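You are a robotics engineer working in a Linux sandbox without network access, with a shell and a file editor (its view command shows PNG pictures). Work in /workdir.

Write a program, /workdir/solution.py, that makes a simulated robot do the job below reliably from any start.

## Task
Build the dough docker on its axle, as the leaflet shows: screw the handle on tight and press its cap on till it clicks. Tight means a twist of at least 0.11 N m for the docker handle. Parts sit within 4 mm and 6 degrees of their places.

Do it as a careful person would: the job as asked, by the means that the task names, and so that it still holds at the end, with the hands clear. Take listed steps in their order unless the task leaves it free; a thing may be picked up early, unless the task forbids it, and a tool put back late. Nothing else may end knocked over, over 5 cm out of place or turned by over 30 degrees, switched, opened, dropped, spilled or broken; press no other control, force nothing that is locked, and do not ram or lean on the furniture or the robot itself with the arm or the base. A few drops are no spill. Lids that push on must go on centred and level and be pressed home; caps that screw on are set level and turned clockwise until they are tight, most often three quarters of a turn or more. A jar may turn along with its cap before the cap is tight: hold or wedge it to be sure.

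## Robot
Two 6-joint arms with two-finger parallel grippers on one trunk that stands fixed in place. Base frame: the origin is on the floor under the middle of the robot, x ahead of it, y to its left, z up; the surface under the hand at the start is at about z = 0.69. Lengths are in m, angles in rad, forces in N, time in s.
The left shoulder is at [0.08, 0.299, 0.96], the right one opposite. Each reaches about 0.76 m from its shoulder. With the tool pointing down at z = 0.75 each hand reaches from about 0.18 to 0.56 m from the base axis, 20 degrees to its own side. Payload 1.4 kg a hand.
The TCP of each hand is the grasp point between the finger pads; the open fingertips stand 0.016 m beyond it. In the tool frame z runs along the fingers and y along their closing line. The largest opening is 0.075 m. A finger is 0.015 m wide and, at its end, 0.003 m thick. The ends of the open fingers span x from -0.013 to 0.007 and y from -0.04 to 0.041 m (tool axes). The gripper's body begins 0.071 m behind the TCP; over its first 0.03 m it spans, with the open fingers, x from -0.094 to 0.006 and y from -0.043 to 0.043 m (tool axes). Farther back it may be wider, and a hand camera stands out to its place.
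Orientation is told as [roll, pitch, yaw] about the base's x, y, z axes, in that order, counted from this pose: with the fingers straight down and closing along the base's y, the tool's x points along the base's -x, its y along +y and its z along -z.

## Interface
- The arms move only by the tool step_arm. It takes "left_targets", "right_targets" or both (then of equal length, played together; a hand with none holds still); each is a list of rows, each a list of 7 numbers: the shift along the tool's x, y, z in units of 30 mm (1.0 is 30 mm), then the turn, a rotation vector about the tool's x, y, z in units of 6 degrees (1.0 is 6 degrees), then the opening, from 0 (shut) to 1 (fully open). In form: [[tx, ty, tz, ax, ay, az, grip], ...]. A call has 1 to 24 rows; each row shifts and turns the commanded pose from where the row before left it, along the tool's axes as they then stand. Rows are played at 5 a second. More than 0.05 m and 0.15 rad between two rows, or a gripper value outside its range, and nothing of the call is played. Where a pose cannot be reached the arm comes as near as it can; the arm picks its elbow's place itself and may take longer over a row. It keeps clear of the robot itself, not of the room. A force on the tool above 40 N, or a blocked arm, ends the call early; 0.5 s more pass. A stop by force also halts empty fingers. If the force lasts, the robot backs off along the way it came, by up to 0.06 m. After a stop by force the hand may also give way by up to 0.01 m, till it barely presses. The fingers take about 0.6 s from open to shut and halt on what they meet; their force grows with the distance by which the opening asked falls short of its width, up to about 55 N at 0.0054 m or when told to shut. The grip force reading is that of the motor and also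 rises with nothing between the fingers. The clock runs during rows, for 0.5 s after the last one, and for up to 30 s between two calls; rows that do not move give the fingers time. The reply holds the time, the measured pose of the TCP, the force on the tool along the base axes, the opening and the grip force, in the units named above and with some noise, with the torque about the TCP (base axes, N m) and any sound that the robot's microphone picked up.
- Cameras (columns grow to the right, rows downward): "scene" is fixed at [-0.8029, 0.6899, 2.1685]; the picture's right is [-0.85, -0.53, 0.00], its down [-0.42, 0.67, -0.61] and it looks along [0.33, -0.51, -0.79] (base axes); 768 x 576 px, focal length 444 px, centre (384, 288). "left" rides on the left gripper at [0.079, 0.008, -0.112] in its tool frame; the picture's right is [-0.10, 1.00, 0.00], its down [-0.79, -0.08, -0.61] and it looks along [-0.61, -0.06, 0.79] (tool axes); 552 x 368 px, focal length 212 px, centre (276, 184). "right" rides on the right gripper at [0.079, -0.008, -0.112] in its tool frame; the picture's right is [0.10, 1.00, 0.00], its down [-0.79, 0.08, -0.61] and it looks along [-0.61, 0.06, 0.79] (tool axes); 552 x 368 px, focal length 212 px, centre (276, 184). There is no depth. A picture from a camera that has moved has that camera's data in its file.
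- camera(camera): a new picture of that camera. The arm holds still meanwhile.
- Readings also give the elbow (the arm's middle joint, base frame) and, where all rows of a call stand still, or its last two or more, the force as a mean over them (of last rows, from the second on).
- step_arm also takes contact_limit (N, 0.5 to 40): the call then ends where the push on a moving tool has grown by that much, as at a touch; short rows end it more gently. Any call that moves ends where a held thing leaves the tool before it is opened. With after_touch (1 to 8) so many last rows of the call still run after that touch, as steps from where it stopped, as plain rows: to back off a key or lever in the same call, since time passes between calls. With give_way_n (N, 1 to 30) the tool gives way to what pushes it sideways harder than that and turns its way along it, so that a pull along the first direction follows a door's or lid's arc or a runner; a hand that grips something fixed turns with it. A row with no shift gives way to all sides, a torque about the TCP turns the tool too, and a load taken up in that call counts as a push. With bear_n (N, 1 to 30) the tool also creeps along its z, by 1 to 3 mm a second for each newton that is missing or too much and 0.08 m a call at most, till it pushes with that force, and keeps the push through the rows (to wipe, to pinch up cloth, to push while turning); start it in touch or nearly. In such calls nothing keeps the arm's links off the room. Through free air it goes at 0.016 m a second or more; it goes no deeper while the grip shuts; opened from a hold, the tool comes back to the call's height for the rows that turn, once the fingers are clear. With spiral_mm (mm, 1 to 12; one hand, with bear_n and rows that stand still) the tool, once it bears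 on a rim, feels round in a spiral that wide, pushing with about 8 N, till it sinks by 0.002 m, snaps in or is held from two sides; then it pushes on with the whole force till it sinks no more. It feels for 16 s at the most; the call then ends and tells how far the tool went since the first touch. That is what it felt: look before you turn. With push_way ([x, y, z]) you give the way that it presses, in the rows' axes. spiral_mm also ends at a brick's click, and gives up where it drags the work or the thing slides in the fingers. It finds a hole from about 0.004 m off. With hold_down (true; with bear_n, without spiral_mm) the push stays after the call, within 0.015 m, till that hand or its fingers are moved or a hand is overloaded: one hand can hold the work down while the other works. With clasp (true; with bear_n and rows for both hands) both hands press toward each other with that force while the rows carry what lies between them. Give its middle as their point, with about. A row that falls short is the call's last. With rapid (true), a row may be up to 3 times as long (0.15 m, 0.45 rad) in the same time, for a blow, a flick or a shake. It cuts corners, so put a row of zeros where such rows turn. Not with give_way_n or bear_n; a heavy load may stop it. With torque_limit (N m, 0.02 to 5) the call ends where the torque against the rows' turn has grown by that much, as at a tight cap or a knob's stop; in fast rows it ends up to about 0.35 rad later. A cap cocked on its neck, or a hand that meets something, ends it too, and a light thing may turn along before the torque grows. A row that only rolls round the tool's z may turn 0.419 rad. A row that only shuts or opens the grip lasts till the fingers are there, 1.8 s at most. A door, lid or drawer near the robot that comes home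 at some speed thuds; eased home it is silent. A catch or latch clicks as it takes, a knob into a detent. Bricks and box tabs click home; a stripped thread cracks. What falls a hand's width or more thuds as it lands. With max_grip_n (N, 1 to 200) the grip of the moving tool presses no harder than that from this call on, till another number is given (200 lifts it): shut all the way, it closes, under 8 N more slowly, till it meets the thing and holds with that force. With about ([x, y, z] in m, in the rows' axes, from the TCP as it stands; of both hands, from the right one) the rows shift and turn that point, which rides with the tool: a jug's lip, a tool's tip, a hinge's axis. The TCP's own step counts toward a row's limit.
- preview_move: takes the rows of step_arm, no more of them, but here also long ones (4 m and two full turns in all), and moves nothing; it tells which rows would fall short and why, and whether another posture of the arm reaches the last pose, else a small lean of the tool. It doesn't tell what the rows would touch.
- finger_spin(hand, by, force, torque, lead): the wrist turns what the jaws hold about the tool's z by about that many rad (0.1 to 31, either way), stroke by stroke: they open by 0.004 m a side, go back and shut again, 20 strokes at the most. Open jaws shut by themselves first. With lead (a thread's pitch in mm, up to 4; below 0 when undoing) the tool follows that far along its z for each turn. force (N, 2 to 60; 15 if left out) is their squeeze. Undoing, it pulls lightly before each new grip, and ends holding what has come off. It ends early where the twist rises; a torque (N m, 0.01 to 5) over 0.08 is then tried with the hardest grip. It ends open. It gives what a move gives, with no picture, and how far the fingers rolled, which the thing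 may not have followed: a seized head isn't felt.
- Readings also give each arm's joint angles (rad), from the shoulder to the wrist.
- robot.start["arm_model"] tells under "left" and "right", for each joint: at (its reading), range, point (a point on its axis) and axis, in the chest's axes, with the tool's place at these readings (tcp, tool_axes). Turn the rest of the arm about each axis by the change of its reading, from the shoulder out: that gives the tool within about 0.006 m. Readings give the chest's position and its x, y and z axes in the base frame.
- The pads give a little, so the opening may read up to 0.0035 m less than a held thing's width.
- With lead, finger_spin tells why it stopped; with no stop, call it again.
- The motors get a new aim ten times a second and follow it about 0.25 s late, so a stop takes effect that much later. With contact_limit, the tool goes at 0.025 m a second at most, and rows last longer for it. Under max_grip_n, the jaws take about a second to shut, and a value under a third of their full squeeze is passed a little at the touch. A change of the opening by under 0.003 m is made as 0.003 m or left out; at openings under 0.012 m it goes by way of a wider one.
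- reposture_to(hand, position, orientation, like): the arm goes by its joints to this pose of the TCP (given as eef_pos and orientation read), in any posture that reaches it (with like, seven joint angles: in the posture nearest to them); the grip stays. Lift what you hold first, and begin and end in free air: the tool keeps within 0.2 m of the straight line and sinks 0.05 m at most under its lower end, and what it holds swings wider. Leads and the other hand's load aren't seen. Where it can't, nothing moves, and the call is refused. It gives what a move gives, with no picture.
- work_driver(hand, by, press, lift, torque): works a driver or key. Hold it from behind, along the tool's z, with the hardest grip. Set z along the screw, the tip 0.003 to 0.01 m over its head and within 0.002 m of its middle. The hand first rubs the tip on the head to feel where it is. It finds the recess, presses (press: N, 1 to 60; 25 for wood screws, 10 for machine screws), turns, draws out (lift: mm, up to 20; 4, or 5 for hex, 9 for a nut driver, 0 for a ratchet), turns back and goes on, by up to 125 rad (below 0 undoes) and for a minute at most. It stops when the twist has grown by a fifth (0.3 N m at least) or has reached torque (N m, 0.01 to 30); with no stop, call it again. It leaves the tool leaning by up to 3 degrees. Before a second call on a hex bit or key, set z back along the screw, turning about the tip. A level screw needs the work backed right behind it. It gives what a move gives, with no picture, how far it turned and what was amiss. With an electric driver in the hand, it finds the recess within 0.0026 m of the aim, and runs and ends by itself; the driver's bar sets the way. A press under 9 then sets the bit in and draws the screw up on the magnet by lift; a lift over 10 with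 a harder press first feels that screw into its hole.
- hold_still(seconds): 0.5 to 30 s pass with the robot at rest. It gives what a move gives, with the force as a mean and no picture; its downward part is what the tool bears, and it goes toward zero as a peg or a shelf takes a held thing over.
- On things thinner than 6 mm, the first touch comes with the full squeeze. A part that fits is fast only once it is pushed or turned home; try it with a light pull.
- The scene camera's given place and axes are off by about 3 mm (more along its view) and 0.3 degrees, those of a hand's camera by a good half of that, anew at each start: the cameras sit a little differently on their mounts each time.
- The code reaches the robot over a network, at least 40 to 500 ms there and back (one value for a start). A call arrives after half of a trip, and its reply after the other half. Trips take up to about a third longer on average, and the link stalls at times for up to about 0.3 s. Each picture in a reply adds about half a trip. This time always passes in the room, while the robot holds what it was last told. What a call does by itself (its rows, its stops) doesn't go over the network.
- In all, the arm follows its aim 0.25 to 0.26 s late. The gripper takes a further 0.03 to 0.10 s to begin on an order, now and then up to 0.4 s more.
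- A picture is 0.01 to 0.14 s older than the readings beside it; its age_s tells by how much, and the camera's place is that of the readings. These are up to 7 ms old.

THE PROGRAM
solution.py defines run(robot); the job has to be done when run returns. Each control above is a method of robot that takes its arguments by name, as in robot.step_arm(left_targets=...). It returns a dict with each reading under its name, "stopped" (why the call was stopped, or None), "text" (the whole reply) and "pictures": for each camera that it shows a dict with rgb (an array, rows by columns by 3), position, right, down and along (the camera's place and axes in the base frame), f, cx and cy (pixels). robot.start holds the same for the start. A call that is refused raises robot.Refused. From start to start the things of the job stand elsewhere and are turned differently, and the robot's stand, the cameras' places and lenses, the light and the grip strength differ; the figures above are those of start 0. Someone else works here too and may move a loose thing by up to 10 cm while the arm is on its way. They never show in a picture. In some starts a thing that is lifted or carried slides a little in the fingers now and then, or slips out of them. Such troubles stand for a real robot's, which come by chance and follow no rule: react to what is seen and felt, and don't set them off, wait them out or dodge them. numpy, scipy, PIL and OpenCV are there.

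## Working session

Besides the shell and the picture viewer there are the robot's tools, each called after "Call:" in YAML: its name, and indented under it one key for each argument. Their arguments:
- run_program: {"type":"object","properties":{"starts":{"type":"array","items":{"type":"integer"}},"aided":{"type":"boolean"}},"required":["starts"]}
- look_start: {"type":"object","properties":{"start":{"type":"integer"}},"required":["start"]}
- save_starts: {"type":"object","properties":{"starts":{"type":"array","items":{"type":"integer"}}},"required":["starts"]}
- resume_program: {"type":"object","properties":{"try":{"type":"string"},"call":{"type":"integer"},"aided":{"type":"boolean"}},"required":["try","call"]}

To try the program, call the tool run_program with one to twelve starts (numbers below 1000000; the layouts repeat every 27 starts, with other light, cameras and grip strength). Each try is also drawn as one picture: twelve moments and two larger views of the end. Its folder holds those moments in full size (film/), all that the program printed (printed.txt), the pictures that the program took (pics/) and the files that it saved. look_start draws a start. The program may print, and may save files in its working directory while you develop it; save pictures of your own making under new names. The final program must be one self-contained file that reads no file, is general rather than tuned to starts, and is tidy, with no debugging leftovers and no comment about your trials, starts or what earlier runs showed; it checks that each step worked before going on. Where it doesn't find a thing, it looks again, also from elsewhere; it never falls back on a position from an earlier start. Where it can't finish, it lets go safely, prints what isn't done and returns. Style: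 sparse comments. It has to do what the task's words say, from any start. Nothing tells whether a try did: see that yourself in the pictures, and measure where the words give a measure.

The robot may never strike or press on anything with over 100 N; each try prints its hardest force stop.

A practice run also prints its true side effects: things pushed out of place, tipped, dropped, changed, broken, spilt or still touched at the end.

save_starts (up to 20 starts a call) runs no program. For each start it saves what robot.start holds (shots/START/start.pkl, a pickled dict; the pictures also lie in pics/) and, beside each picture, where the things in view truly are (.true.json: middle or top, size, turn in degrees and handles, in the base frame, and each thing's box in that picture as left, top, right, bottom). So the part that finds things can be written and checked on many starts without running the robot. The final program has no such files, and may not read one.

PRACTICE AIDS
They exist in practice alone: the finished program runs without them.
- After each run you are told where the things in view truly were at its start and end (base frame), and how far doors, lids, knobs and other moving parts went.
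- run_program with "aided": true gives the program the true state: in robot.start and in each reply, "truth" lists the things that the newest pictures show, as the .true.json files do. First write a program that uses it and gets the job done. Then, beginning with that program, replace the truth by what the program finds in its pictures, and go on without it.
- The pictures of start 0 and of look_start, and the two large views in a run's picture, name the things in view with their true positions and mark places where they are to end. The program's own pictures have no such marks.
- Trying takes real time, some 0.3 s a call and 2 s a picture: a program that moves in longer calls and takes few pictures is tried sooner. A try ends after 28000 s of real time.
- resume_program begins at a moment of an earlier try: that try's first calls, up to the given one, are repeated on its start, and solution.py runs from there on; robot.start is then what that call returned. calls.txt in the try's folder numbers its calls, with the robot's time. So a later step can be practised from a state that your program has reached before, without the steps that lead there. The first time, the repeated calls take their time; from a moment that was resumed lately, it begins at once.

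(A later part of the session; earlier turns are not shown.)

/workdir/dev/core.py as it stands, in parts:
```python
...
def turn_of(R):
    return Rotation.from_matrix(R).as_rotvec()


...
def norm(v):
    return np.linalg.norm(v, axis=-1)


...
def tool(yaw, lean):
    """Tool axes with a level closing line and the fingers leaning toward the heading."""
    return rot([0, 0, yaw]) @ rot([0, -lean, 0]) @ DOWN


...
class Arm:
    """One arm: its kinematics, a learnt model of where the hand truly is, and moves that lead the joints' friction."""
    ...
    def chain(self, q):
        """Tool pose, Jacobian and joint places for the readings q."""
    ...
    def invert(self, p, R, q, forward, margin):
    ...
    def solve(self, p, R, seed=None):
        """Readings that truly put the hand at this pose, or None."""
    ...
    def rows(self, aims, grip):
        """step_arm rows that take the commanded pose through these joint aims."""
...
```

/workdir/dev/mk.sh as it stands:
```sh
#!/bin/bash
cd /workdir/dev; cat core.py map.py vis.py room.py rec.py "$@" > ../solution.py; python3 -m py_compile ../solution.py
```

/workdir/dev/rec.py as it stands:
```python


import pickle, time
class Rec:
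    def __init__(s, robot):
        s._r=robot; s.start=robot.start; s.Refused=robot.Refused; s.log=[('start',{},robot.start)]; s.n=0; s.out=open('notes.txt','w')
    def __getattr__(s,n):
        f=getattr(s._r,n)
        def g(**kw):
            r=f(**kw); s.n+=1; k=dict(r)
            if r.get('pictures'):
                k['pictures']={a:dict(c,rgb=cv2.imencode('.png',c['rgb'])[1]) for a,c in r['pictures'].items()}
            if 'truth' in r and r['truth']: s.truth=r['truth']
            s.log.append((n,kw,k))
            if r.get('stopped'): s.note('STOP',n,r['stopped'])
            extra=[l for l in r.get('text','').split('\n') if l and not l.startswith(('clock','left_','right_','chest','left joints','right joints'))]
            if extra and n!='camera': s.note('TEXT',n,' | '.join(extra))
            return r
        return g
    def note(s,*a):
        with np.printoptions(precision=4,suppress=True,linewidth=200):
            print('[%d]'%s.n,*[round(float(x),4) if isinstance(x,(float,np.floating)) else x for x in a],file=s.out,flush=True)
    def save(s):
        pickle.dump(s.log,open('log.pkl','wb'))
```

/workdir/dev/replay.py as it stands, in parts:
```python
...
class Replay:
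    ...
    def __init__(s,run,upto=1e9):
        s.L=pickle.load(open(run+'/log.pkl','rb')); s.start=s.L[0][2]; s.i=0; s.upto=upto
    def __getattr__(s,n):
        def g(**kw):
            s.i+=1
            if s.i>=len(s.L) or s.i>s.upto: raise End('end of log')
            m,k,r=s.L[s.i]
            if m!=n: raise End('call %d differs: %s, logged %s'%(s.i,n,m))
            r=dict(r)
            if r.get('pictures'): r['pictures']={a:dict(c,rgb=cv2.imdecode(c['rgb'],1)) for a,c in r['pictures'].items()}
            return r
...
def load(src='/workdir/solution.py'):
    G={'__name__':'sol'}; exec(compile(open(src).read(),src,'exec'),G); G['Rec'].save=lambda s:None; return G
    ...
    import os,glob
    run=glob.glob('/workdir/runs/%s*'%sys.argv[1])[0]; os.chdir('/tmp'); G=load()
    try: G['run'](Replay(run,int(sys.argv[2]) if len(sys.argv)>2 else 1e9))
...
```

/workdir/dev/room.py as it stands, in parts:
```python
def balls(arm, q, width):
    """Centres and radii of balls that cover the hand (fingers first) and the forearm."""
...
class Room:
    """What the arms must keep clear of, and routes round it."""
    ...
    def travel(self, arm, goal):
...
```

```bash
cd /workdir; cat > dev/pics.py <<'E'
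"""pics.py RUN out cols scale l,t,r,b calls...: montage of logged pictures (turned upright)."""
import sys,pickle,glob,cv2,numpy as np
run=glob.glob('/workdir/runs/%s*'%sys.argv[1])[0]; L=pickle.load(open(run+'/log.pkl','rb'))
cols=int(sys.argv[3]); sc=float(sys.argv[4]); l,t,r,b=map(int,sys.argv[5].split(',')); ims=[]; ids=[]
for a in sys.argv[6:]:
    if '-' in a: x,y=map(int,a.split('-')); ids+=range(x,min(y+1,len(L)))
    else: ids.append(int(a))
for i in ids:
    if L[i][0]!='camera': continue
    for k,c in L[i][2]['pictures'].items():
        im=cv2.imdecode(c['rgb'],1)[t:b,l:r][::-1,::-1,::-1]
        im=cv2.resize(np.ascontiguousarray(im),None,fx=sc,fy=sc,interpolation=cv2.INTER_CUBIC)
        cv2.putText(im,'%d%s'%(i,k[0]),(3,14),0,0.5,(0,255,255),1); ims.append(im)
while len(ims)%cols: ims.append(ims[0]*0)
cv2.imwrite(sys.argv[2],np.vstack([np.hstack(ims[i:i+cols]) for i in range(0,len(ims),cols)]))
E
python3 dev/pics.py 008 /tmp/v103.png 2 1.5 0,0,552,290 40-51; python3 - <<'E'
import pickle,numpy as np
L=pickle.load(open('/workdir/runs/008_start0/log.pkl','rb'))
for i in (39,40,41,43,45,47,48,49,51):
    n,kw,r=L[i]; print(i,n,len(kw['left_targets']),{k:v for k,v in kw.items() if 'targets' not in k},r['clock'],r['left_eef_pos'],r['left_orientation'],r['left_joint angles'],r['left_width'],r['left_grip_force'],r['left_elbow'])
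print(np.round(L[51][1]['left_targets'],2)[:7])
E
```

```text
39 step_arm 24 {} 105.0 [0.2344, 0.1584, 0.8837] [0.173, 0.086, 0.009] [0.632, 0.192, 0.0, 2.04, 1.082, 1.658, 0.639] 0.058 0.0 [0.1171, 0.258, 1.2192]
40 step_arm 18 {} 108.2 [0.2886, 0.1095, 0.778] [0.07, -0.276, 0.279] [0.724, 0.398, 0.0, 2.208, 0.445, 1.84, 1.0] 0.058 0.0 [0.1509, 0.2189, 1.203]
41 step_arm 7 {} 109.1 [0.2888, 0.1093, 0.778] [0.068, -0.278, 0.281] [0.724, 0.398, 0.0, 2.208, 0.443, 1.841, 1.002] 0.058 0.1 [0.1521, 0.2192, 1.203]
43 step_arm 10 {} 112.3 [0.3071, 0.0924, 0.7343] [0.044, -0.311, 0.328] [0.733, 0.578, 0.0, 2.159, 0.288, 1.862, 1.051] 0.058 0.0 [0.1821, 0.1899, 1.181]
45 step_arm 9 {} 115.4 [0.3015, 0.0948, 0.7168] [0.043, -0.304, 0.325] [0.737, 0.625, 0.0, 2.183, 0.222, 1.857, 1.052] 0.0577 0.0 [0.1889, 0.1831, 1.1738]
47 step_arm 2 {'max_grip_n': 25} 117.7 [0.3029, 0.0926, 0.7164] [0.034, -0.305, 0.328] [0.738, 0.627, 0.0, 2.185, 0.209, 1.854, 1.052] 0.0391 21.1 [0.1889, 0.1831, 1.1738]
48 step_arm 2 {} 118.8 [0.3029, 0.0926, 0.7164] [0.034, -0.305, 0.328] [0.738, 0.627, 0.0, 2.185, 0.209, 1.854, 1.052] 0.0391 21.4 [0.189, 0.1821, 1.174]
49 step_arm 11 {} 121.7 [0.3076, 0.0919, 0.7734] [0.031, -0.309, 0.321] [0.73, 0.456, 0.0, 2.142, 0.415, 1.855, 1.038] 0.0391 21.1 [0.1611, 0.2091, 1.1971]
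51 step_arm 24 {} 126.4 [0.2922, 0.0751, 0.814] [0.058, -0.34, 0.243] [0.82, 0.356, 0.0, 2.084, 0.585, 1.895, 1.054] 0.0152 0.1 [0.136, 0.2182, 1.207]
[[ 0.08  0.1  -0.02 -0.24 -0.09 -0.15  0.  ]
 [ 0.02 -0.1  -0.29  0.02 -0.08  0.13  0.  ]
 [ 0.02 -0.12 -0.4   0.03 -0.11  0.18  0.  ]
 [ 0.03 -0.12 -0.46  0.03 -0.12  0.2   0.  ]
 [ 0.03 -0.1  -0.47  0.04 -0.12  0.2   0.  ]
 [ 0.02 -0.07 -0.42  0.04 -0.11  0.17  0.  ]
 [ 0.02 -0.05 -0.32  0.03 -0.08  0.13  0.  ]]
```

View /tmp/v103.png

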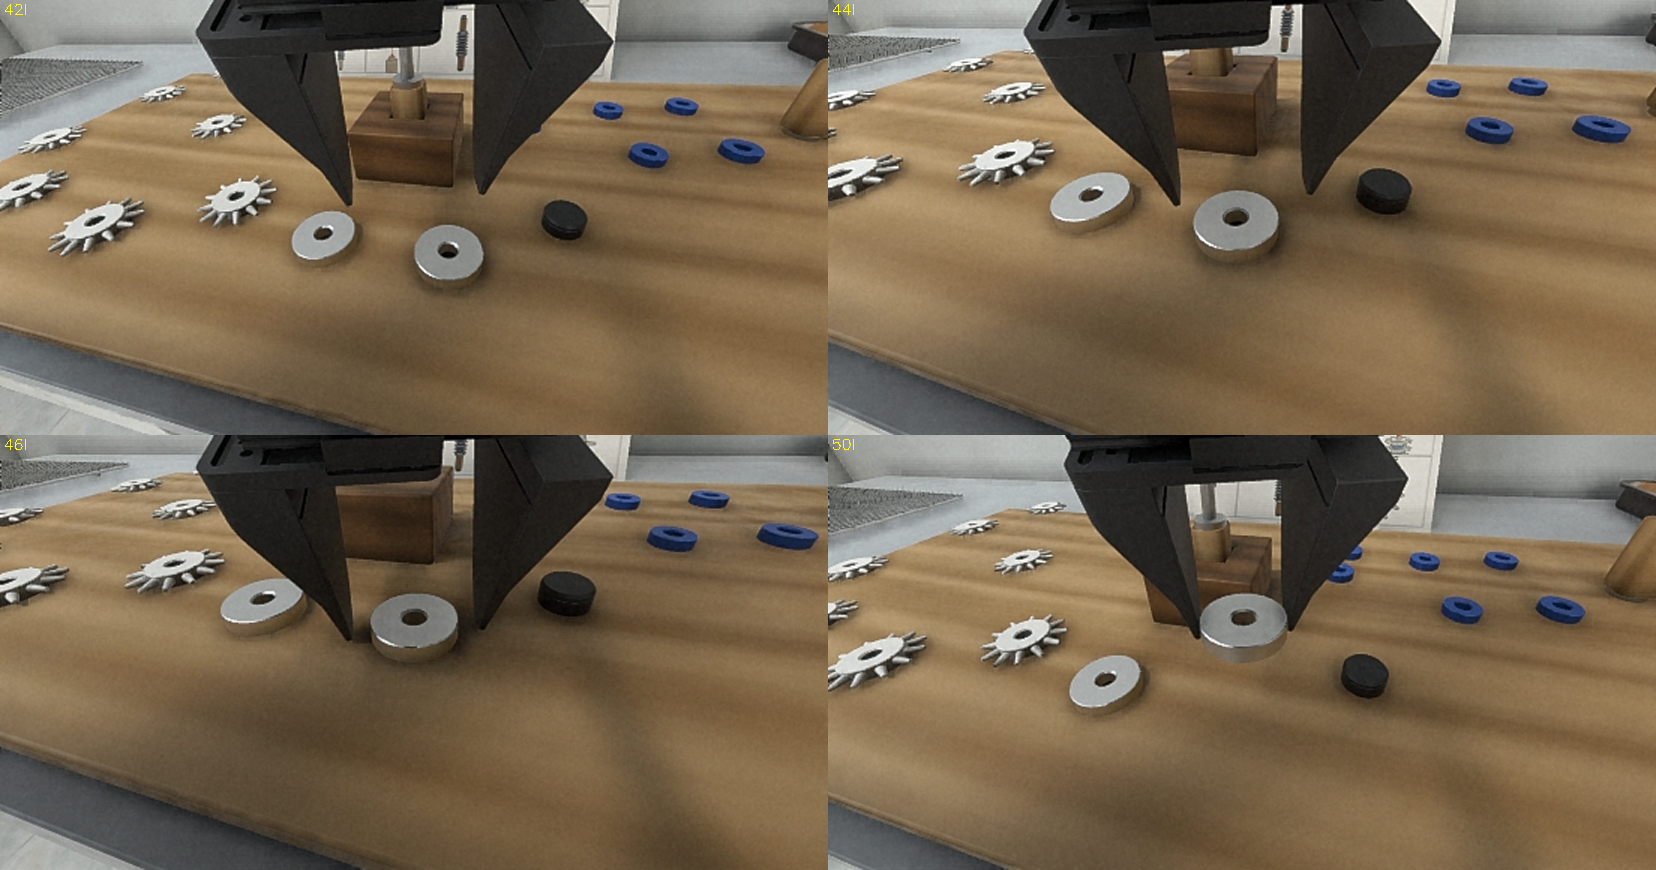

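View /workdir/runs/008_start0/film.png

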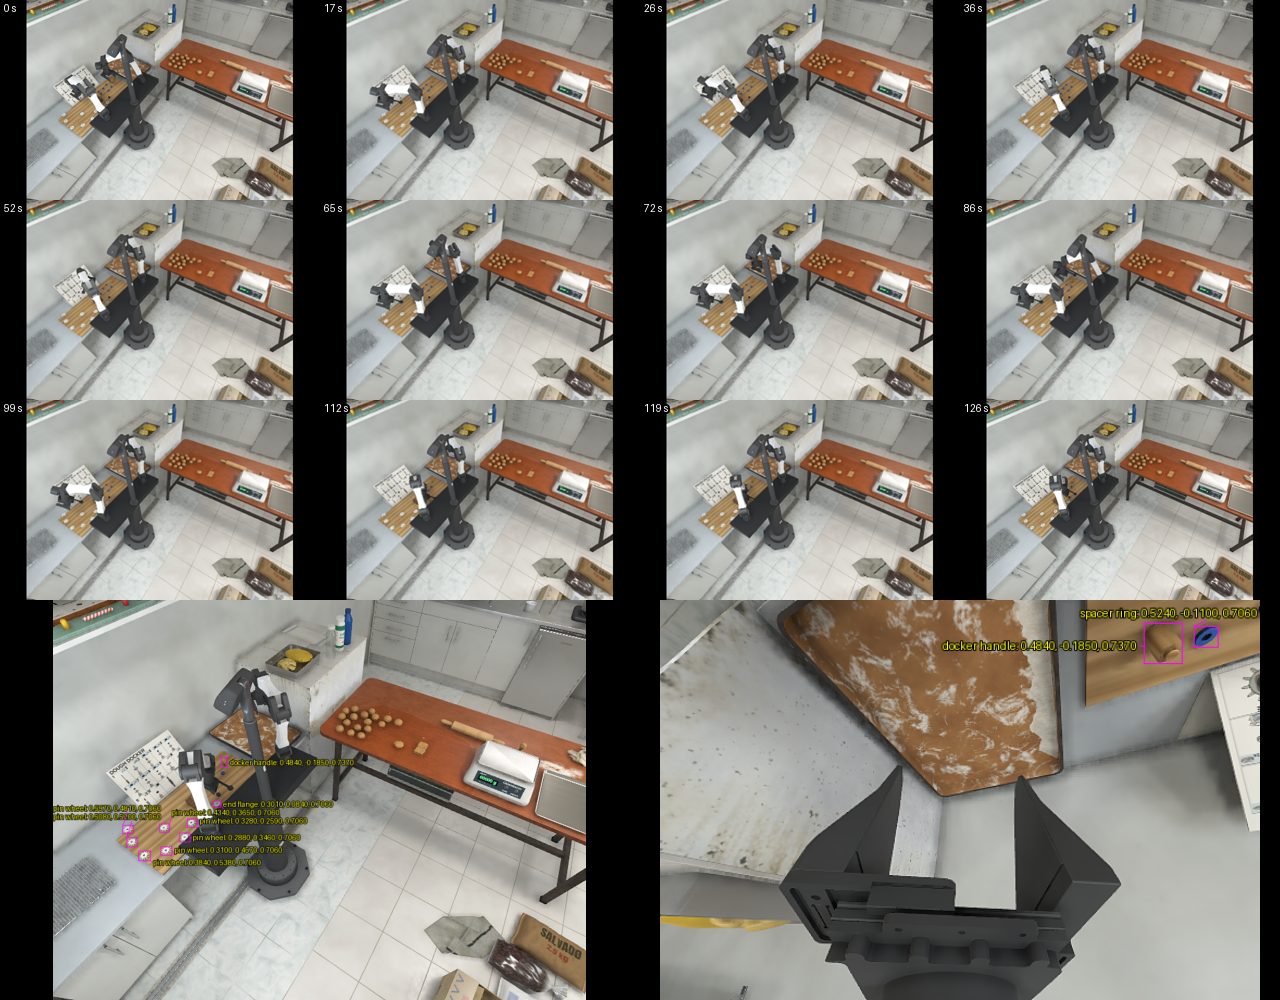

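```bash
cd /workdir; cat > dev/x2.py <<'E'


def run(robot):
    robot=Rec(robot); out=[]
    try:
        arms=[Arm(robot,'left'),Arm(robot,'right')]; room=Room(arms)
        for arm in arms:
            room.travel(arm,np.r_[arm.q[0],Room.TUCKED,1.57,0]); room.travel(arm,np.r_[-0.5,Room.TUCKED,1.57,0])
        a=arms[0]; room.travel(a,a.solve(np.array([0.4,0.3,1.0]),tool(0,0.4)))
        robot.note=lambda *a:None
        def probe(poses):
            p,R=a.chain(a.q+a.lead)[:2]; rows=[]
            for P,A in poses:
                rows.append([*map(float,(P-p)@R/0.03),*map(float,turn_of(R.T@A)/np.radians(6)),1.0]); p,R=P,A
            r=robot.preview_move(left_targets=rows); out.append((poses,r['text']))
        for y in (0.5,0.38,0.25,0.12,0.0,-0.1):
            for z in (0.72,0.78,0.84,0.92,1.0):
                for yaw,lean in ((0,0.35),(-0.9,0.35),(0.7,0.2)):
                    if yaw>0 and y<0.2: continue
                    probe([(np.array([0.36-0.012*i,y,z]),tool(yaw,lean)) for i in range(22)])
        for z in (0.72,0.8,0.88,0.96,1.02):
            for lean in (0,0.35,0.6):
                probe([(np.array([0.4+0.016*i,0.3,z]),tool(0,lean)) for i in range(24)])
    finally:
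        pickle.dump(out,open('probe.pkl','wb')); robot.save(); print(' '*2500)
E
dev/mk.sh x2.py
```

```text
(no output)
```

Call:
run_program:
  starts: [1]
  aided: true

```text
start 1: the program ran to its end; ended at 34 s after 97 calls; force stops 0; side effects: none; picture: runs/009_start1/film.png
truly, at the start (base frame, m): end flange middle [0.354, 0.075, 0.706], turned -90.0 degrees; pin wheel middle [0.586, 0.107, 0.706], turned 91.0 degrees; spacer ring middle [0.569, -0.07, 0.706], turned -56.0 degrees; pin wheel middle [0.604, 0.249, 0.706], turned -56.0 degrees; spacer ring middle [0.559, -0.14, 0.706], turned -22.0 degrees; pin wheel middle [0.633, 0.392, 0.706], turned 146.0 degrees; spacer ring middle [0.574, -0.21, 0.706], turned 12.0 degrees; pin wheel middle [0.386, 0.266, 0.706], turned -9.0 degrees; spacer ring middle [0.435, -0.097, 0.706], turned -18.0 degrees; pin wheel middle [0.484, 0.265, 0.706], turned 63.0 degrees; spacer ring middle [0.479, -0.15, 0.706], turned 80.0 degrees; pin wheel middle [0.421, 0.38, 0.706], turned -168.0 degrees; spacer ring middle [0.494, -0.22, 0.706], turned 114.0 degrees; pin wheel middle [0.433, 0.144, 0.706], turned 132.0 degrees; end flange middle [0.354, -0.005, 0.706], turned 148.0 degrees; docker handle middle [0.534, -0.285, 0.737], turned -90.0 degrees
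truly, at the end (base frame, m): end flange middle [0.354, 0.075, 0.706], turned -90.0 degrees; pin wheel middle [0.586, 0.107, 0.706], turned 91.0 degrees; spacer ring middle [0.569, -0.07, 0.706], turned -56.0 degrees; pin wheel middle [0.604, 0.249, 0.706], turned -56.0 degrees; spacer ring middle [0.559, -0.14, 0.706], turned -22.0 degrees; pin wheel middle [0.633, 0.392, 0.706], turned 146.0 degrees; spacer ring middle [0.574, -0.21, 0.706], turned 12.0 degrees; pin wheel middle [0.386, 0.266, 0.706], turned -9.0 degrees; spacer ring middle [0.435, -0.097, 0.706], turned -18.0 degrees; pin wheel middle [0.484, 0.265, 0.706], turned 63.0 degrees; spacer ring middle [0.479, -0.15, 0.706], turned 80.0 degrees; pin wheel middle [0.421, 0.38, 0.706], turned -168.0 degrees; spacer ring middle [0.494, -0.22, 0.706], turned 114.0 degrees; pin wheel middle [0.433, 0.144, 0.706], turned 132.0 degrees; end flange middle [0.354, -0.005, 0.706], turned 148.0 degrees; docker handle middle [0.534, -0.285, 0.737], turned -90.0 degrees
```

```bash
cd /workdir; d=$(ls -d runs/* | tail -1); python3 - <<E
import pickle
o=pickle.load(open('$d/probe.pkl','rb'))
for i in (0,1,20,40,-1,-6,-9): print(o[i][0][0][0],o[i][1][:700]); print()
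E
```

```text
[0.36 0.5  0.72] every row is in reach

[0.36 0.5  0.72] left hand would fall short: row 16, 17, 18, 19, 20, 21, 22 (row 16: the arm would meet the robot's body; short by 0.012 m and 0.0 rad; no clear posture reaches the last pose from here)

[0.36 0.38 0.78] left hand would fall short: row 13, 14, 15, 16, 17, 18, 19, 20, 21, 22 (row 13: the arm would meet the robot's body; short by 0.005 m and 0.0 rad; no clear posture reaches the last pose from here)

[0.36 0.25 0.92] left hand would fall short: row 19, 20, 21, 22 (row 19: the arm would meet the robot's body; short by 0.013 m and 0.0 rad; no clear posture reaches the last pose from here; it does with the tool turned by [0.07, 0.506, -0.122] rad about the base axes)

[0.4  0.3  1.02] left hand would fall short: row 15, 16, 17, 18, 19, 20, 21, 22, 23, 24 (row 15: the arm can't take that pose from this posture; short by 0.013 m and 0.0 rad; no clear posture reaches the last pose from here)

[0.4  0.3  0.96] left hand would fall short: row 6, 7, 8, 9, 10, 11, 12, 13, 14, 15, 16, 17, 18, 19, 20, 21, 22, 23, 24 (row 6: joint 4 at its end (1 is at the shoulder); short by 0.009 m and 0.0 rad; no clear posture reaches the last pose from here)

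[0.4  0.3  0.88] left hand would fall short: row 9, 10, 11, 12, 13, 14, 15, 16, 17, 18, 19, 20, 21, 22, 23, 24 (row 9: joint 4 at its end (1 is at the shoulder); short by 0.005 m and 0.0 rad; no clear posture reaches the last pose from here)
```

```bash
cd /workdir; cat > /tmp/t2.py <<'E'
import pickle,re,sys
sys.path.insert(0,'/workdir/dev'); from replay import *
G=load(); globals().update({k:v for k,v in G.items() if k[0]!='_'})
o=pickle.load(open('/workdir/runs/009_start1/probe.pkl','rb'))
rb=Replay('/workdir/runs/009_start1'); a=Arm(rb,'left')
np.set_printoptions(precision=3,suppress=True,linewidth=200)
D=[]
for poses,t in o:
    m=re.search(r'\(row (\d+): ([^;]*); short by ([\d.]+) m and ([\d.]+)',t)
    p,R=poses[0]
    if not m: continue
    k=int(m[1])-1; p,R=poses[k]; out=p-a.base
    q,miss=a.invert(p,R,np.array([-np.arctan2(out[1],out[0]),0.7,1.4,0.8,1.57,0]),a.chain,0)
    c,r=balls(a,q,0.075)
    if 'body' in m[2] and k>0: D.append((poses[k-1],poses[k]))
    print(k,p,R[:,2],m[2][:28],m[3],'q',q,'miss %.3f'%miss,'cam',p+R@[0.085,0,-0.125])
pickle.dump(D,open('/tmp/body.pkl','wb'))
E
python3 /tmp/t2.py
```

```text
15 [0.18 0.5  0.72] [ 0.213 -0.269 -0.939] the arm would meet the robot 0.012 q [-1.093  0.488  2.458  0.344  1.253 -2.016] miss 0.000 cam [0.104 0.596 0.808]
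8 [0.264 0.5   0.72 ] [ 0.152  0.128 -0.98 ] the arm would meet the robot 0.005 q [-0.774  0.552  2.322  0.068  1.556 -0.072] miss 0.000 cam [0.181 0.43  0.826]
15 [0.18 0.5  0.78] [ 0.213 -0.269 -0.939] the arm would meet the robot 0.01 q [-1.093  0.252  2.419  0.619  1.253 -2.016] miss 0.000 cam [0.104 0.596 0.868]
17 [0.156 0.5   0.84 ] [ 0.213 -0.269 -0.939] joint 6 at its end (1 is at  0.01 q [-1.185  0.046  2.351  0.922  1.268 -2.059] miss 0.011 cam [0.08  0.596 0.928]
17 [0.156 0.5   0.92 ] [ 0.213 -0.269 -0.939] joint 6 at its end (1 is at  0.009 q [-1.185 -0.087  2.133  1.273  1.268 -2.059] miss 0.011 cam [0.08  0.596 1.008]
14 [0.192 0.5   1.   ] [ 0.213 -0.269 -0.939] joint 4 at its end (1 is at  0.009 q [-1.049 -0.062  1.789  1.536  1.246 -1.971] miss 0.004 cam [0.116 0.596 1.088]
6 [0.288 0.38  0.72 ] [ 0.343  0.    -0.939] the arm would meet the robot 0.016 q [-0.361  0.415  2.658 -0.26   1.449 -0.341] miss 0.000 cam [0.165 0.38  0.808]
13 [0.204 0.38  0.72 ] [ 0.213 -0.269 -0.939] the arm would meet the robot 0.008 q [-0.603  0.319  2.829 -0.031  1.222 -1.498] miss 0.000 cam [0.128 0.476 0.808]
8 [0.264 0.38  0.72 ] [ 0.152  0.128 -0.98 ] the arm would meet the robot 0.01 q [-0.389  0.42   2.609 -0.078  1.632  0.306] miss 0.000 cam [0.181 0.31  0.826]
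6 [0.288 0.38  0.78 ] [ 0.343  0.    -0.939] the arm would meet the robot 0.014 q [-0.361  0.116  2.617  0.08   1.449 -0.341] miss 0.000 cam [0.165 0.38  0.868]
11 [0.228 0.38  0.78 ] [ 0.213 -0.269 -0.939] the arm would meet the robot 0.004 q [-0.529  0.016  2.703  0.372  1.224 -1.419] miss 0.000 cam [0.152 0.476 0.868]
12 [0.216 0.38  0.78 ] [ 0.152  0.128 -0.98 ] the arm would meet the robot 0.005 q [-0.487 -0.013  2.737  0.222  1.613  0.209] miss 0.000 cam [0.133 0.31  0.886]
16 [0.168 0.38  0.84 ] [ 0.343  0.    -0.939] the arm would meet the robot 0.011 q [-0.715 -0.613  2.802  0.683  1.344 -0.684] miss 0.000 cam [0.045 0.38  0.928]
13 [0.204 0.38  0.84 ] [ 0.213 -0.269 -0.939] the arm would meet the robot 0.008 q [-0.603 -0.294  2.634  0.777  1.222 -1.498] miss 0.000 cam [0.128 0.476 0.928]
12 [0.216 0.38  0.84 ] [ 0.152  0.128 -0.98 ] the arm would meet the robot 0.015 q [-0.487 -0.246  2.606  0.586  1.613  0.209] miss 0.000 cam [0.133 0.31  0.946]
18 [0.144 0.38  0.92 ] [ 0.343  0.    -0.939] the arm would meet the robot 0.003 q [-0.865 -0.77   2.526  1.153  1.307 -0.834] miss 0.000 cam [0.021 0.38  1.008]
18 [0.144 0.38  0.92 ] [ 0.213 -0.269 -0.939] the arm would meet the robot 0.011 q [-0.894 -0.592  2.458  1.356  1.23  -1.808] miss 0.000 cam [0.068 0.476 1.008]
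14 [0.192 0.38  0.92 ] [ 0.152  0.128 -0.98 ] the arm would meet the robot 0.01 q [-0.555 -0.475  2.407  1.012  1.6    0.142] miss 0.000 cam [0.109 0.31  1.026]
21 [0.108 0.38  1.   ] [ 0.343  0.    -0.939] joint 4 at its end (1 is at  0.006 q [-1.188 -0.745  2.188  1.536  1.247 -1.166] miss 0.009 cam [-0.015  0.38   1.088]
15 [0.18 0.38 1.  ] [ 0.213 -0.269 -0.939] joint 4 at its end (1 is at  0.004 q [-0.698 -0.482  2.088  1.536  1.221 -1.599] miss 0.003 cam [0.104 0.476 1.088]
5 [0.3  0.25 0.72] [ 0.343  0.    -0.939] the arm would meet the robot 0.004 q [ 0.219  0.42   2.65  -0.27   1.645  0.206] miss 0.000 cam [0.177 0.25  0.808]
10 [0.24 0.25 0.72] [ 0.213 -0.269 -0.939] the arm would meet the robot 0.013 q [ 0.217  0.328  2.857 -0.32   1.353 -0.652] miss 0.000 cam [0.164 0.346 0.808]
8 [0.264 0.25  0.72 ] [ 0.152  0.128 -0.98 ] the arm would meet the robot 0.01 q [ 0.202  0.401  2.642 -0.026  1.727  0.893] miss 0.000 cam [0.181 0.18  0.826]
6 [0.288 0.25  0.78 ] [ 0.343  0.    -0.939] the arm would meet the robot 0.014 q [0.231 0.084 2.655 0.061 1.649 0.217] miss 0.000 cam [0.165 0.25  0.868]
10 [0.24 0.25 0.78] [ 0.213 -0.269 -0.939] the arm would meet the robot 0.01 q [ 0.217 -0.07   2.801  0.134  1.353 -0.652] miss 0.000 cam [0.164 0.346 0.868]
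12 [0.216 0.25  0.78 ] [ 0.152  0.128 -0.98 ] the arm would meet the robot 0.005 q [ 0.259 -0.057  2.772  0.311  1.734  0.95 ] miss 0.000 cam [0.133 0.18  0.886]
10 [0.24 0.25 0.84] [ 0.343  0.    -0.939] the arm would meet the robot 0.007 q [ 0.295 -0.351  2.688  0.469  1.671  0.278] miss 0.000 cam [0.117 0.25  0.928]
13 [0.204 0.25  0.84 ] [ 0.213 -0.269 -0.939] the arm would meet the robot 0.008 q [ 0.273 -0.513  2.765  0.602  1.368 -0.597] miss 0.000 cam [0.128 0.346 0.928]
14 [0.192 0.25  0.84 ] [ 0.152  0.128 -0.98 ] the arm would meet the robot 0.011 q [ 0.301 -0.411  2.702  0.741  1.739  0.993] miss 0.000 cam [0.109 0.18  0.946]
11 [0.228 0.25  0.92 ] [ 0.343  0.    -0.939] the arm would meet the robot 0.007 q [ 0.316 -0.536  2.449  0.895  1.678  0.299] miss 0.000 cam [0.105 0.25  1.008]
18 [0.144 0.25  0.92 ] [ 0.213 -0.269 -0.939] the arm would meet the robot 0.013 q [ 0.469 -0.914  2.564  1.171  1.427 -0.408] miss 0.000 cam [0.068 0.346 1.008]
16 [0.168 0.25  0.92 ] [ 0.152  0.128 -0.98 ] the arm would meet the robot 0.009 q [ 0.359 -0.632  2.473  1.202  1.745  1.051] miss 0.000 cam [0.085 0.18  1.026]
21 [0.108 0.25  1.   ] [ 0.343  0.    -0.939] joint 4 at its end (1 is at  0.012 q [ 0.997 -0.863  2.21   1.536  1.863  0.968] miss 0.020 cam [-0.015  0.25   1.088]
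18 [0.144 0.25  1.   ] [ 0.152  0.128 -0.98 ] joint 4 at its end (1 is at  0.009 q [ 0.442 -0.672  2.164  1.536  1.753  1.135] miss 0.009 cam [0.061 0.18  1.106]
5 [0.3  0.12 0.72] [ 0.343  0.    -0.939] the arm would meet the robot 0.005 q [ 0.676  0.531  2.383 -0.05   1.787  0.646] miss 0.000 cam [0.177 0.12  0.808]
10 [0.24 0.12 0.72] [ 0.213 -0.269 -0.939] the arm would meet the robot 0.014 q [ 0.777  0.436  2.613 -0.255  1.529 -0.115] miss 0.000 cam [0.164 0.216 0.808]
6 [0.288 0.12  0.78 ] [ 0.343  0.    -0.939] the arm would meet the robot 0.015 q [0.703 0.283 2.387 0.201 1.794 0.672] miss 0.000 cam [0.165 0.12  0.868]
10 [0.24 0.12 0.78] [ 0.213 -0.269 -0.939] the arm would meet the robot 0.01 q [ 0.777  0.153  2.574  0.067  1.529 -0.115] miss 0.000 cam [0.164 0.216 0.868]
16 [0.168 0.12  0.84 ] [ 0.343  0.    -0.939] the arm would meet the robot 0.012 q [ 1.097 -0.16   2.542  0.595  1.881  1.071] miss 0.000 cam [0.045 0.12  0.928]
13 [0.204 0.12  0.84 ] [ 0.213 -0.269 -0.939] the arm would meet the robot 0.008 q [ 0.895 -0.154  2.553  0.392  1.569 -0.004] miss 0.000 cam [0.128 0.216 0.928]
5 [0.3  0.   0.72] [ 0.343  0.    -0.939] the arm would meet the robot 0.007 q [0.928 0.731 1.951 0.245 1.849 0.898] miss 0.000 cam [0.177 0.    0.808]
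10 [0.24 0.   0.72] [ 0.213 -0.269 -0.939] the arm would meet the robot 0.013 q [ 1.036  0.625  2.193 -0.024  1.617  0.128] miss 0.000 cam [0.164 0.096 0.808]
6 [0.288 0.    0.78 ] [ 0.343  0.    -0.939] the arm would meet the robot 0.015 q [0.955 0.551 1.953 0.43  1.854 0.925] miss 0.000 cam [0.165 0.    0.868]
10 [0.24 0.   0.78] [ 0.213 -0.269 -0.939] the arm would meet the robot 0.01 q [1.036 0.434 2.164 0.197 1.617 0.128] miss 0.000 cam [0.164 0.096 0.868]
16 [0.168 0.    0.84 ] [ 0.343  0.    -0.939] the arm would meet the robot 0.013 q [1.272 0.267 2.084 0.684 1.905 1.254] miss 0.000 cam [0.045 0.    0.928]
13 [0.204 0.    0.84 ] [ 0.213 -0.269 -0.939] the arm would meet the robot 0.008 q [1.134 0.23  2.15  0.42  1.65  0.22 ] miss 0.000 cam [0.128 0.096 0.928]
20 [0.12 0.   0.92] [ 0.343  0.    -0.939] the arm would meet the robot 0.003 q [1.424 0.127 1.91  1.051 1.917 1.415] miss 0.000 cam [-0.003  0.     1.008]
21 [0.108 0.    1.   ] [ 0.343  0.    -0.939] the arm would meet the robot 0.013 q [1.463 0.105 1.616 1.382 1.919 1.457] miss 0.000 cam [-0.015  0.     1.088]
5 [ 0.3  -0.1   0.72] [ 0.343  0.    -0.939] the arm would meet the robot 0.008 q [1.059 0.975 1.444 0.546 1.875 1.033] miss 0.000 cam [ 0.177 -0.1    0.808]
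10 [ 0.24 -0.1   0.72] [ 0.213 -0.269 -0.939] the arm would meet the robot 0.013 q [1.157 0.842 1.735 0.226 1.658 0.242] miss 0.000 cam [ 0.164 -0.004  0.808]
6 [ 0.288 -0.1    0.78 ] [ 0.343  0.    -0.939] the arm would meet the robot 0.013 q [1.082 0.832 1.446 0.694 1.879 1.056] miss 0.000 cam [ 0.165 -0.1    0.868]
10 [ 0.24 -0.1   0.78] [ 0.213 -0.269 -0.939] the arm would meet the robot 0.009 q [1.157 0.698 1.706 0.398 1.658 0.242] miss 0.000 cam [ 0.164 -0.004  0.868]
16 [ 0.168 -0.1    0.84 ] [ 0.343  0.    -0.939] the arm would meet the robot 0.013 q [1.344 0.603 1.583 0.874 1.911 1.33 ] miss 0.000 cam [ 0.045 -0.1    0.928]
13 [ 0.204 -0.1    0.84 ] [ 0.213 -0.269 -0.939] the arm would meet the robot 0.009 q [1.237 0.544 1.694 0.571 1.685 0.318] miss 0.000 cam [ 0.128 -0.004  0.928]
0 [ 0.36 -0.1   1.  ] [ 0.343  0.    -0.939] joint 4 at its end (1 is at  0.035 q [0.952 1.071 0.113 1.536 1.854 0.922] miss 0.026 cam [ 0.237 -0.1    1.088]
10 [0.56 0.3  0.72] [ 0.  0. -1.] the arm can't take that pose 0.008 q [-0.001  1.497  0.388  1.254  1.571 -0.   ] miss 0.023 cam [0.475 0.3   0.845]
15 [0.64 0.3  0.72] [ 0.343  0.    -0.939] the arm is stretched 0.003 q [-0.001  1.524  0.333  0.932  1.571 -0.   ] miss 0.002 cam [0.517 0.3   0.808]
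19 [0.704 0.3   0.72 ] [ 0.565  0.    -0.825] the arm is stretched 0.009 q [-0.001  1.513  0.425  0.601  1.571 -0.   ] miss 0.015 cam [0.563 0.3   0.775]
10 [0.56 0.3  0.8 ] [ 0.  0. -1.] joint 4 at its end (1 is at  0.014 q [-0.001  1.267  0.548  1.316  1.571 -0.   ] miss 0.011 cam [0.475 0.3   0.925]
15 [0.64 0.3  0.8 ] [ 0.343  0.    -0.939] the arm can't take that pose 0.01 q [-0.001  1.338  0.389  1.062  1.571 -0.   ] miss 0.060 cam [0.517 0.3   0.888]
19 [0.704 0.3   0.8  ] [ 0.565  0.    -0.825] the arm is stretched 0.012 q [-0.001  1.658  0.035  1.064  1.571 -0.   ] miss 0.015 cam [0.563 0.3   0.855]
8 [0.528 0.3   0.88 ] [ 0.  0. -1.] joint 4 at its end (1 is at  0.005 q [-0.001  1.259  0.23   1.536  1.571 -0.   ] miss 0.019 cam [0.443 0.3   1.005]
14 [0.624 0.3   0.88 ] [ 0.343  0.    -0.939] the arm can't take that pose 0.011 q [-0.001  1.387  0.035  1.398  1.571 -0.   ] miss 0.011 cam [0.501 0.3   0.968]
18 [0.688 0.3   0.88 ] [ 0.565  0.    -0.825] the arm is stretched 0.013 q [-0.001  1.13   0.581  0.826  1.571 -0.   ] miss 0.013 cam [0.547 0.3   0.935]
5 [0.48 0.3  0.96] [ 0.  0. -1.] joint 4 at its end (1 is at  0.009 q [-0.001  0.871  0.654  1.536  1.571 -0.   ] miss 0.025 cam [0.395 0.3   1.085]
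12 [0.592 0.3   0.96 ] [ 0.343  0.    -0.939] the arm can't take that pose 0.015 q [-0.001  1.253  0.035  1.536  1.571 -0.   ] miss 0.014 cam [0.469 0.3   1.048]
16 [0.656 0.3   0.96 ] [ 0.565  0.    -0.825] the arm can't take that pose 0.012 q [-0.001  1.203  0.096  1.24   1.571 -0.   ] miss 0.013 cam [0.515 0.3   1.015]
1 [0.416 0.3   1.02 ] [ 0.  0. -1.] joint 4 at its end (1 is at  0.016 q [-0.001  0.56   0.936  1.536  1.571 -0.   ] miss 0.035 cam [0.331 0.3   1.145]
10 [0.56 0.3  1.02] [ 0.343  0.    -0.939] joint 4 at its end (1 is at  0.019 q [-0.001  1.069  0.035  1.536  1.571 -0.   ] miss 0.015 cam [0.437 0.3   1.108]
14 [0.624 0.3   1.02 ] [ 0.565  0.    -0.825] the arm can't take that pose 0.013 q [-0.001  1.017  0.213  1.31   1.571 -0.   ] miss 0.018 cam [0.483 0.3   1.075]
```

```bash
cd /workdir; cat > /tmp/t3.py <<'E'
import pickle,re,sys
sys.path.insert(0,'/workdir/dev'); from replay import *
G=load(); globals().update({k:v for k,v in G.items() if k[0]!='_'})
rb=Replay('/workdir/runs/009_start1'); a=Arm(rb,'left')
np.set_printoptions(precision=3,suppress=True,linewidth=200)
D=pickle.load(open('/tmp/body.pkl','rb'))
def gap(c,r):
    def box(o): return norm(np.maximum(o,0))+np.minimum(o.max(1),0)
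    g1=box(np.stack([c[:,0]-0.14,np.abs(c[:,1])-0.41,np.abs(c[:,2]-0.845)-0.05],1))
    g2=box(np.stack([np.hypot(c[:,0]-0.06,np.abs(c[:,1])-0.3)-0.05,np.abs(c[:,2]-0.95)-0.05],1))
    g3=np.hypot(c[:,0]+0.08,c[:,1])-0.05
    g=np.array([g1,g2,g3])-r; k=np.unravel_index(g.argmin(),g.shape); return round(g.min(),3),int(k[0]),int(k[1])
for ok,bad in D:
    o=[]
    for p,R in (ok,bad):
        out=p-a.base
        q,miss=a.invert(p,R,np.array([-np.arctan2(out[1],out[0]),0.7,1.4,0.8,1.57,0]),a.chain,0)
        c,r=balls(a,q,0.075); o.append(gap(c[:-2],r[:-2]))
    print(p,R[:,2],o,q[1:3])
E
python3 /tmp/t3.py
```

```text
[0.18 0.5  0.72] [ 0.213 -0.269 -0.939] [(np.float64(0.034), 0, 9), (np.float64(0.029), 0, 9)] [0.488 2.458]
[0.264 0.5   0.72 ] [ 0.152  0.128 -0.98 ] [(np.float64(0.022), 0, 19), (np.float64(0.011), 0, 19)] [0.552 2.322]
[0.18 0.5  0.78] [ 0.213 -0.269 -0.939] [(np.float64(0.033), 0, 7), (np.float64(0.028), 0, 9)] [0.252 2.419]
[0.288 0.38  0.72 ] [ 0.343  0.    -0.939] [(np.float64(0.002), 0, 19), (np.float64(-0.01), 0, 19)] [0.415 2.658]
[0.204 0.38  0.72 ] [ 0.213 -0.269 -0.939] [(np.float64(0.008), 0, 7), (np.float64(-0.002), 0, 7)] [0.319 2.829]
[0.264 0.38  0.72 ] [ 0.152  0.128 -0.98 ] [(np.float64(0.019), 0, 19), (np.float64(0.007), 0, 19)] [0.42  2.609]
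[0.288 0.38  0.78 ] [ 0.343  0.    -0.939] [(np.float64(0.002), 0, 19), (np.float64(-0.01), 0, 19)] [0.116 2.617]
[0.228 0.38  0.78 ] [ 0.213 -0.269 -0.939] [(np.float64(0.029), 0, 7), (np.float64(0.017), 0, 7)] [0.016 2.703]
[0.216 0.38  0.78 ] [ 0.152  0.128 -0.98 ] [(np.float64(-0.029), 0, 19), (np.float64(-0.041), 0, 19)] [-0.013  2.737]
[0.168 0.38  0.84 ] [ 0.343  0.    -0.939] [(np.float64(-0.002), 1, 19), (np.float64(-0.0), 1, 19)] [-0.613  2.802]
[0.204 0.38  0.84 ] [ 0.213 -0.269 -0.939] [(np.float64(0.006), 0, 7), (np.float64(-0.006), 0, 7)] [-0.294  2.634]
[0.216 0.38  0.84 ] [ 0.152  0.128 -0.98 ] [(np.float64(0.001), 1, 19), (np.float64(-0.01), 1, 19)] [-0.246  2.606]
[0.144 0.38  0.92 ] [ 0.343  0.    -0.939] [(np.float64(0.004), 1, 19), (np.float64(0.009), 1, 18)] [-0.77   2.526]
[0.144 0.38  0.92 ] [ 0.213 -0.269 -0.939] [(np.float64(-0.006), 1, 7), (np.float64(-0.014), 1, 7)] [-0.592  2.458]
[0.192 0.38  0.92 ] [ 0.152  0.128 -0.98 ] [(np.float64(-0.005), 1, 19), (np.float64(-0.007), 1, 19)] [-0.475  2.407]
[0.3  0.25 0.72] [ 0.343  0.    -0.939] [(np.float64(0.014), 0, 19), (np.float64(0.002), 0, 19)] [0.42 2.65]
[0.24 0.25 0.72] [ 0.213 -0.269 -0.939] [(np.float64(0.002), 0, 19), (np.float64(-0.01), 0, 19)] [0.328 2.857]
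[0.264 0.25  0.72 ] [ 0.152  0.128 -0.98 ] [(np.float64(0.019), 0, 19), (np.float64(0.007), 0, 19)] [0.401 2.642]
[0.288 0.25  0.78 ] [ 0.343  0.    -0.939] [(np.float64(0.002), 0, 19), (np.float64(-0.01), 0, 19)] [0.084 2.655]
[0.24 0.25 0.78] [ 0.213 -0.269 -0.939] [(np.float64(0.002), 0, 19), (np.float64(-0.01), 0, 19)] [-0.07   2.801]
[0.216 0.25  0.78 ] [ 0.152  0.128 -0.98 ] [(np.float64(-0.029), 0, 19), (np.float64(-0.041), 0, 19)] [-0.057  2.772]
[0.24 0.25 0.84] [ 0.343  0.    -0.939] [(np.float64(0.0), 0, 19), (np.float64(-0.008), 1, 19)] [-0.351  2.688]
[0.204 0.25  0.84 ] [ 0.213 -0.269 -0.939] [(np.float64(0.0), 0, 19), (np.float64(-0.006), 0, 7)] [-0.513  2.765]
[0.192 0.25  0.84 ] [ 0.152  0.128 -0.98 ] [(np.float64(0.008), 0, 6), (np.float64(-0.004), 0, 6)] [-0.411  2.702]
[0.228 0.25  0.92 ] [ 0.343  0.    -0.939] [(np.float64(-0.007), 1, 19), (np.float64(-0.015), 1, 19)] [-0.536  2.449]
[0.144 0.25  0.92 ] [ 0.213 -0.269 -0.939] [(np.float64(-0.025), 1, 19), (np.float64(-0.025), 1, 19)] [-0.914  2.564]
[0.168 0.25  0.92 ] [ 0.152  0.128 -0.98 ] [(np.float64(0.014), 1, 6), (np.float64(0.002), 1, 6)] [-0.632  2.473]
[0.3  0.12 0.72] [ 0.343  0.    -0.939] [(np.float64(0.014), 0, 19), (np.float64(0.002), 0, 19)] [0.531 2.383]
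[0.24 0.12 0.72] [ 0.213 -0.269 -0.939] [(np.float64(0.002), 0, 19), (np.float64(-0.01), 0, 19)] [0.436 2.613]
[0.288 0.12  0.78 ] [ 0.343  0.    -0.939] [(np.float64(0.002), 0, 19), (np.float64(-0.01), 0, 19)] [0.283 2.387]
[0.24 0.12 0.78] [ 0.213 -0.269 -0.939] [(np.float64(0.002), 0, 19), (np.float64(-0.01), 0, 19)] [0.153 2.574]
[0.168 0.12  0.84 ] [ 0.343  0.    -0.939] [(np.float64(0.0), 0, 19), (np.float64(0.0), 0, 19)] [-0.16   2.542]
[0.204 0.12  0.84 ] [ 0.213 -0.269 -0.939] [(np.float64(0.0), 0, 19), (np.float64(-0.006), 0, 7)] [-0.154  2.553]
[0.3  0.   0.72] [ 0.343  0.    -0.939] [(np.float64(0.014), 0, 19), (np.float64(0.002), 0, 19)] [0.731 1.951]
[0.24 0.   0.72] [ 0.213 -0.269 -0.939] [(np.float64(0.002), 0, 19), (np.float64(-0.01), 0, 19)] [0.625 2.193]
[0.288 0.    0.78 ] [ 0.343  0.    -0.939] [(np.float64(0.002), 0, 19), (np.float64(-0.01), 0, 19)] [0.551 1.953]
[0.24 0.   0.78] [ 0.213 -0.269 -0.939] [(np.float64(0.002), 0, 19), (np.float64(-0.01), 0, 19)] [0.434 2.164]
[0.168 0.    0.84 ] [ 0.343  0.    -0.939] [(np.float64(0.0), 0, 19), (np.float64(0.0), 0, 19)] [0.267 2.084]
[0.204 0.    0.84 ] [ 0.213 -0.269 -0.939] [(np.float64(0.0), 0, 19), (np.float64(-0.006), 0, 7)] [0.23 2.15]
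[0.12 0.   0.92] [ 0.343  0.    -0.939] [(np.float64(0.004), 2, 19), (np.float64(-0.008), 2, 19)] [0.127 1.91 ]
[0.108 0.    1.   ] [ 0.343  0.    -0.939] [(np.float64(-0.008), 2, 19), (np.float64(-0.02), 2, 19)] [0.105 1.616]
[ 0.3  -0.1   0.72] [ 0.343  0.    -0.939] [(np.float64(0.014), 0, 19), (np.float64(0.002), 0, 19)] [0.975 1.444]
[ 0.24 -0.1   0.72] [ 0.213 -0.269 -0.939] [(np.float64(0.002), 0, 19), (np.float64(-0.01), 0, 19)] [0.842 1.735]
[ 0.288 -0.1    0.78 ] [ 0.343  0.    -0.939] [(np.float64(0.002), 0, 19), (np.float64(-0.01), 0, 19)] [0.832 1.446]
[ 0.24 -0.1   0.78] [ 0.213 -0.269 -0.939] [(np.float64(0.002), 0, 19), (np.float64(-0.01), 0, 19)] [0.698 1.706]
[ 0.168 -0.1    0.84 ] [ 0.343  0.    -0.939] [(np.float64(0.0), 0, 19), (np.float64(0.0), 0, 19)] [0.603 1.583]
[ 0.204 -0.1    0.84 ] [ 0.213 -0.269 -0.939] [(np.float64(0.0), 0, 19), (np.float64(-0.006), 0, 7)] [0.544 1.694]
```

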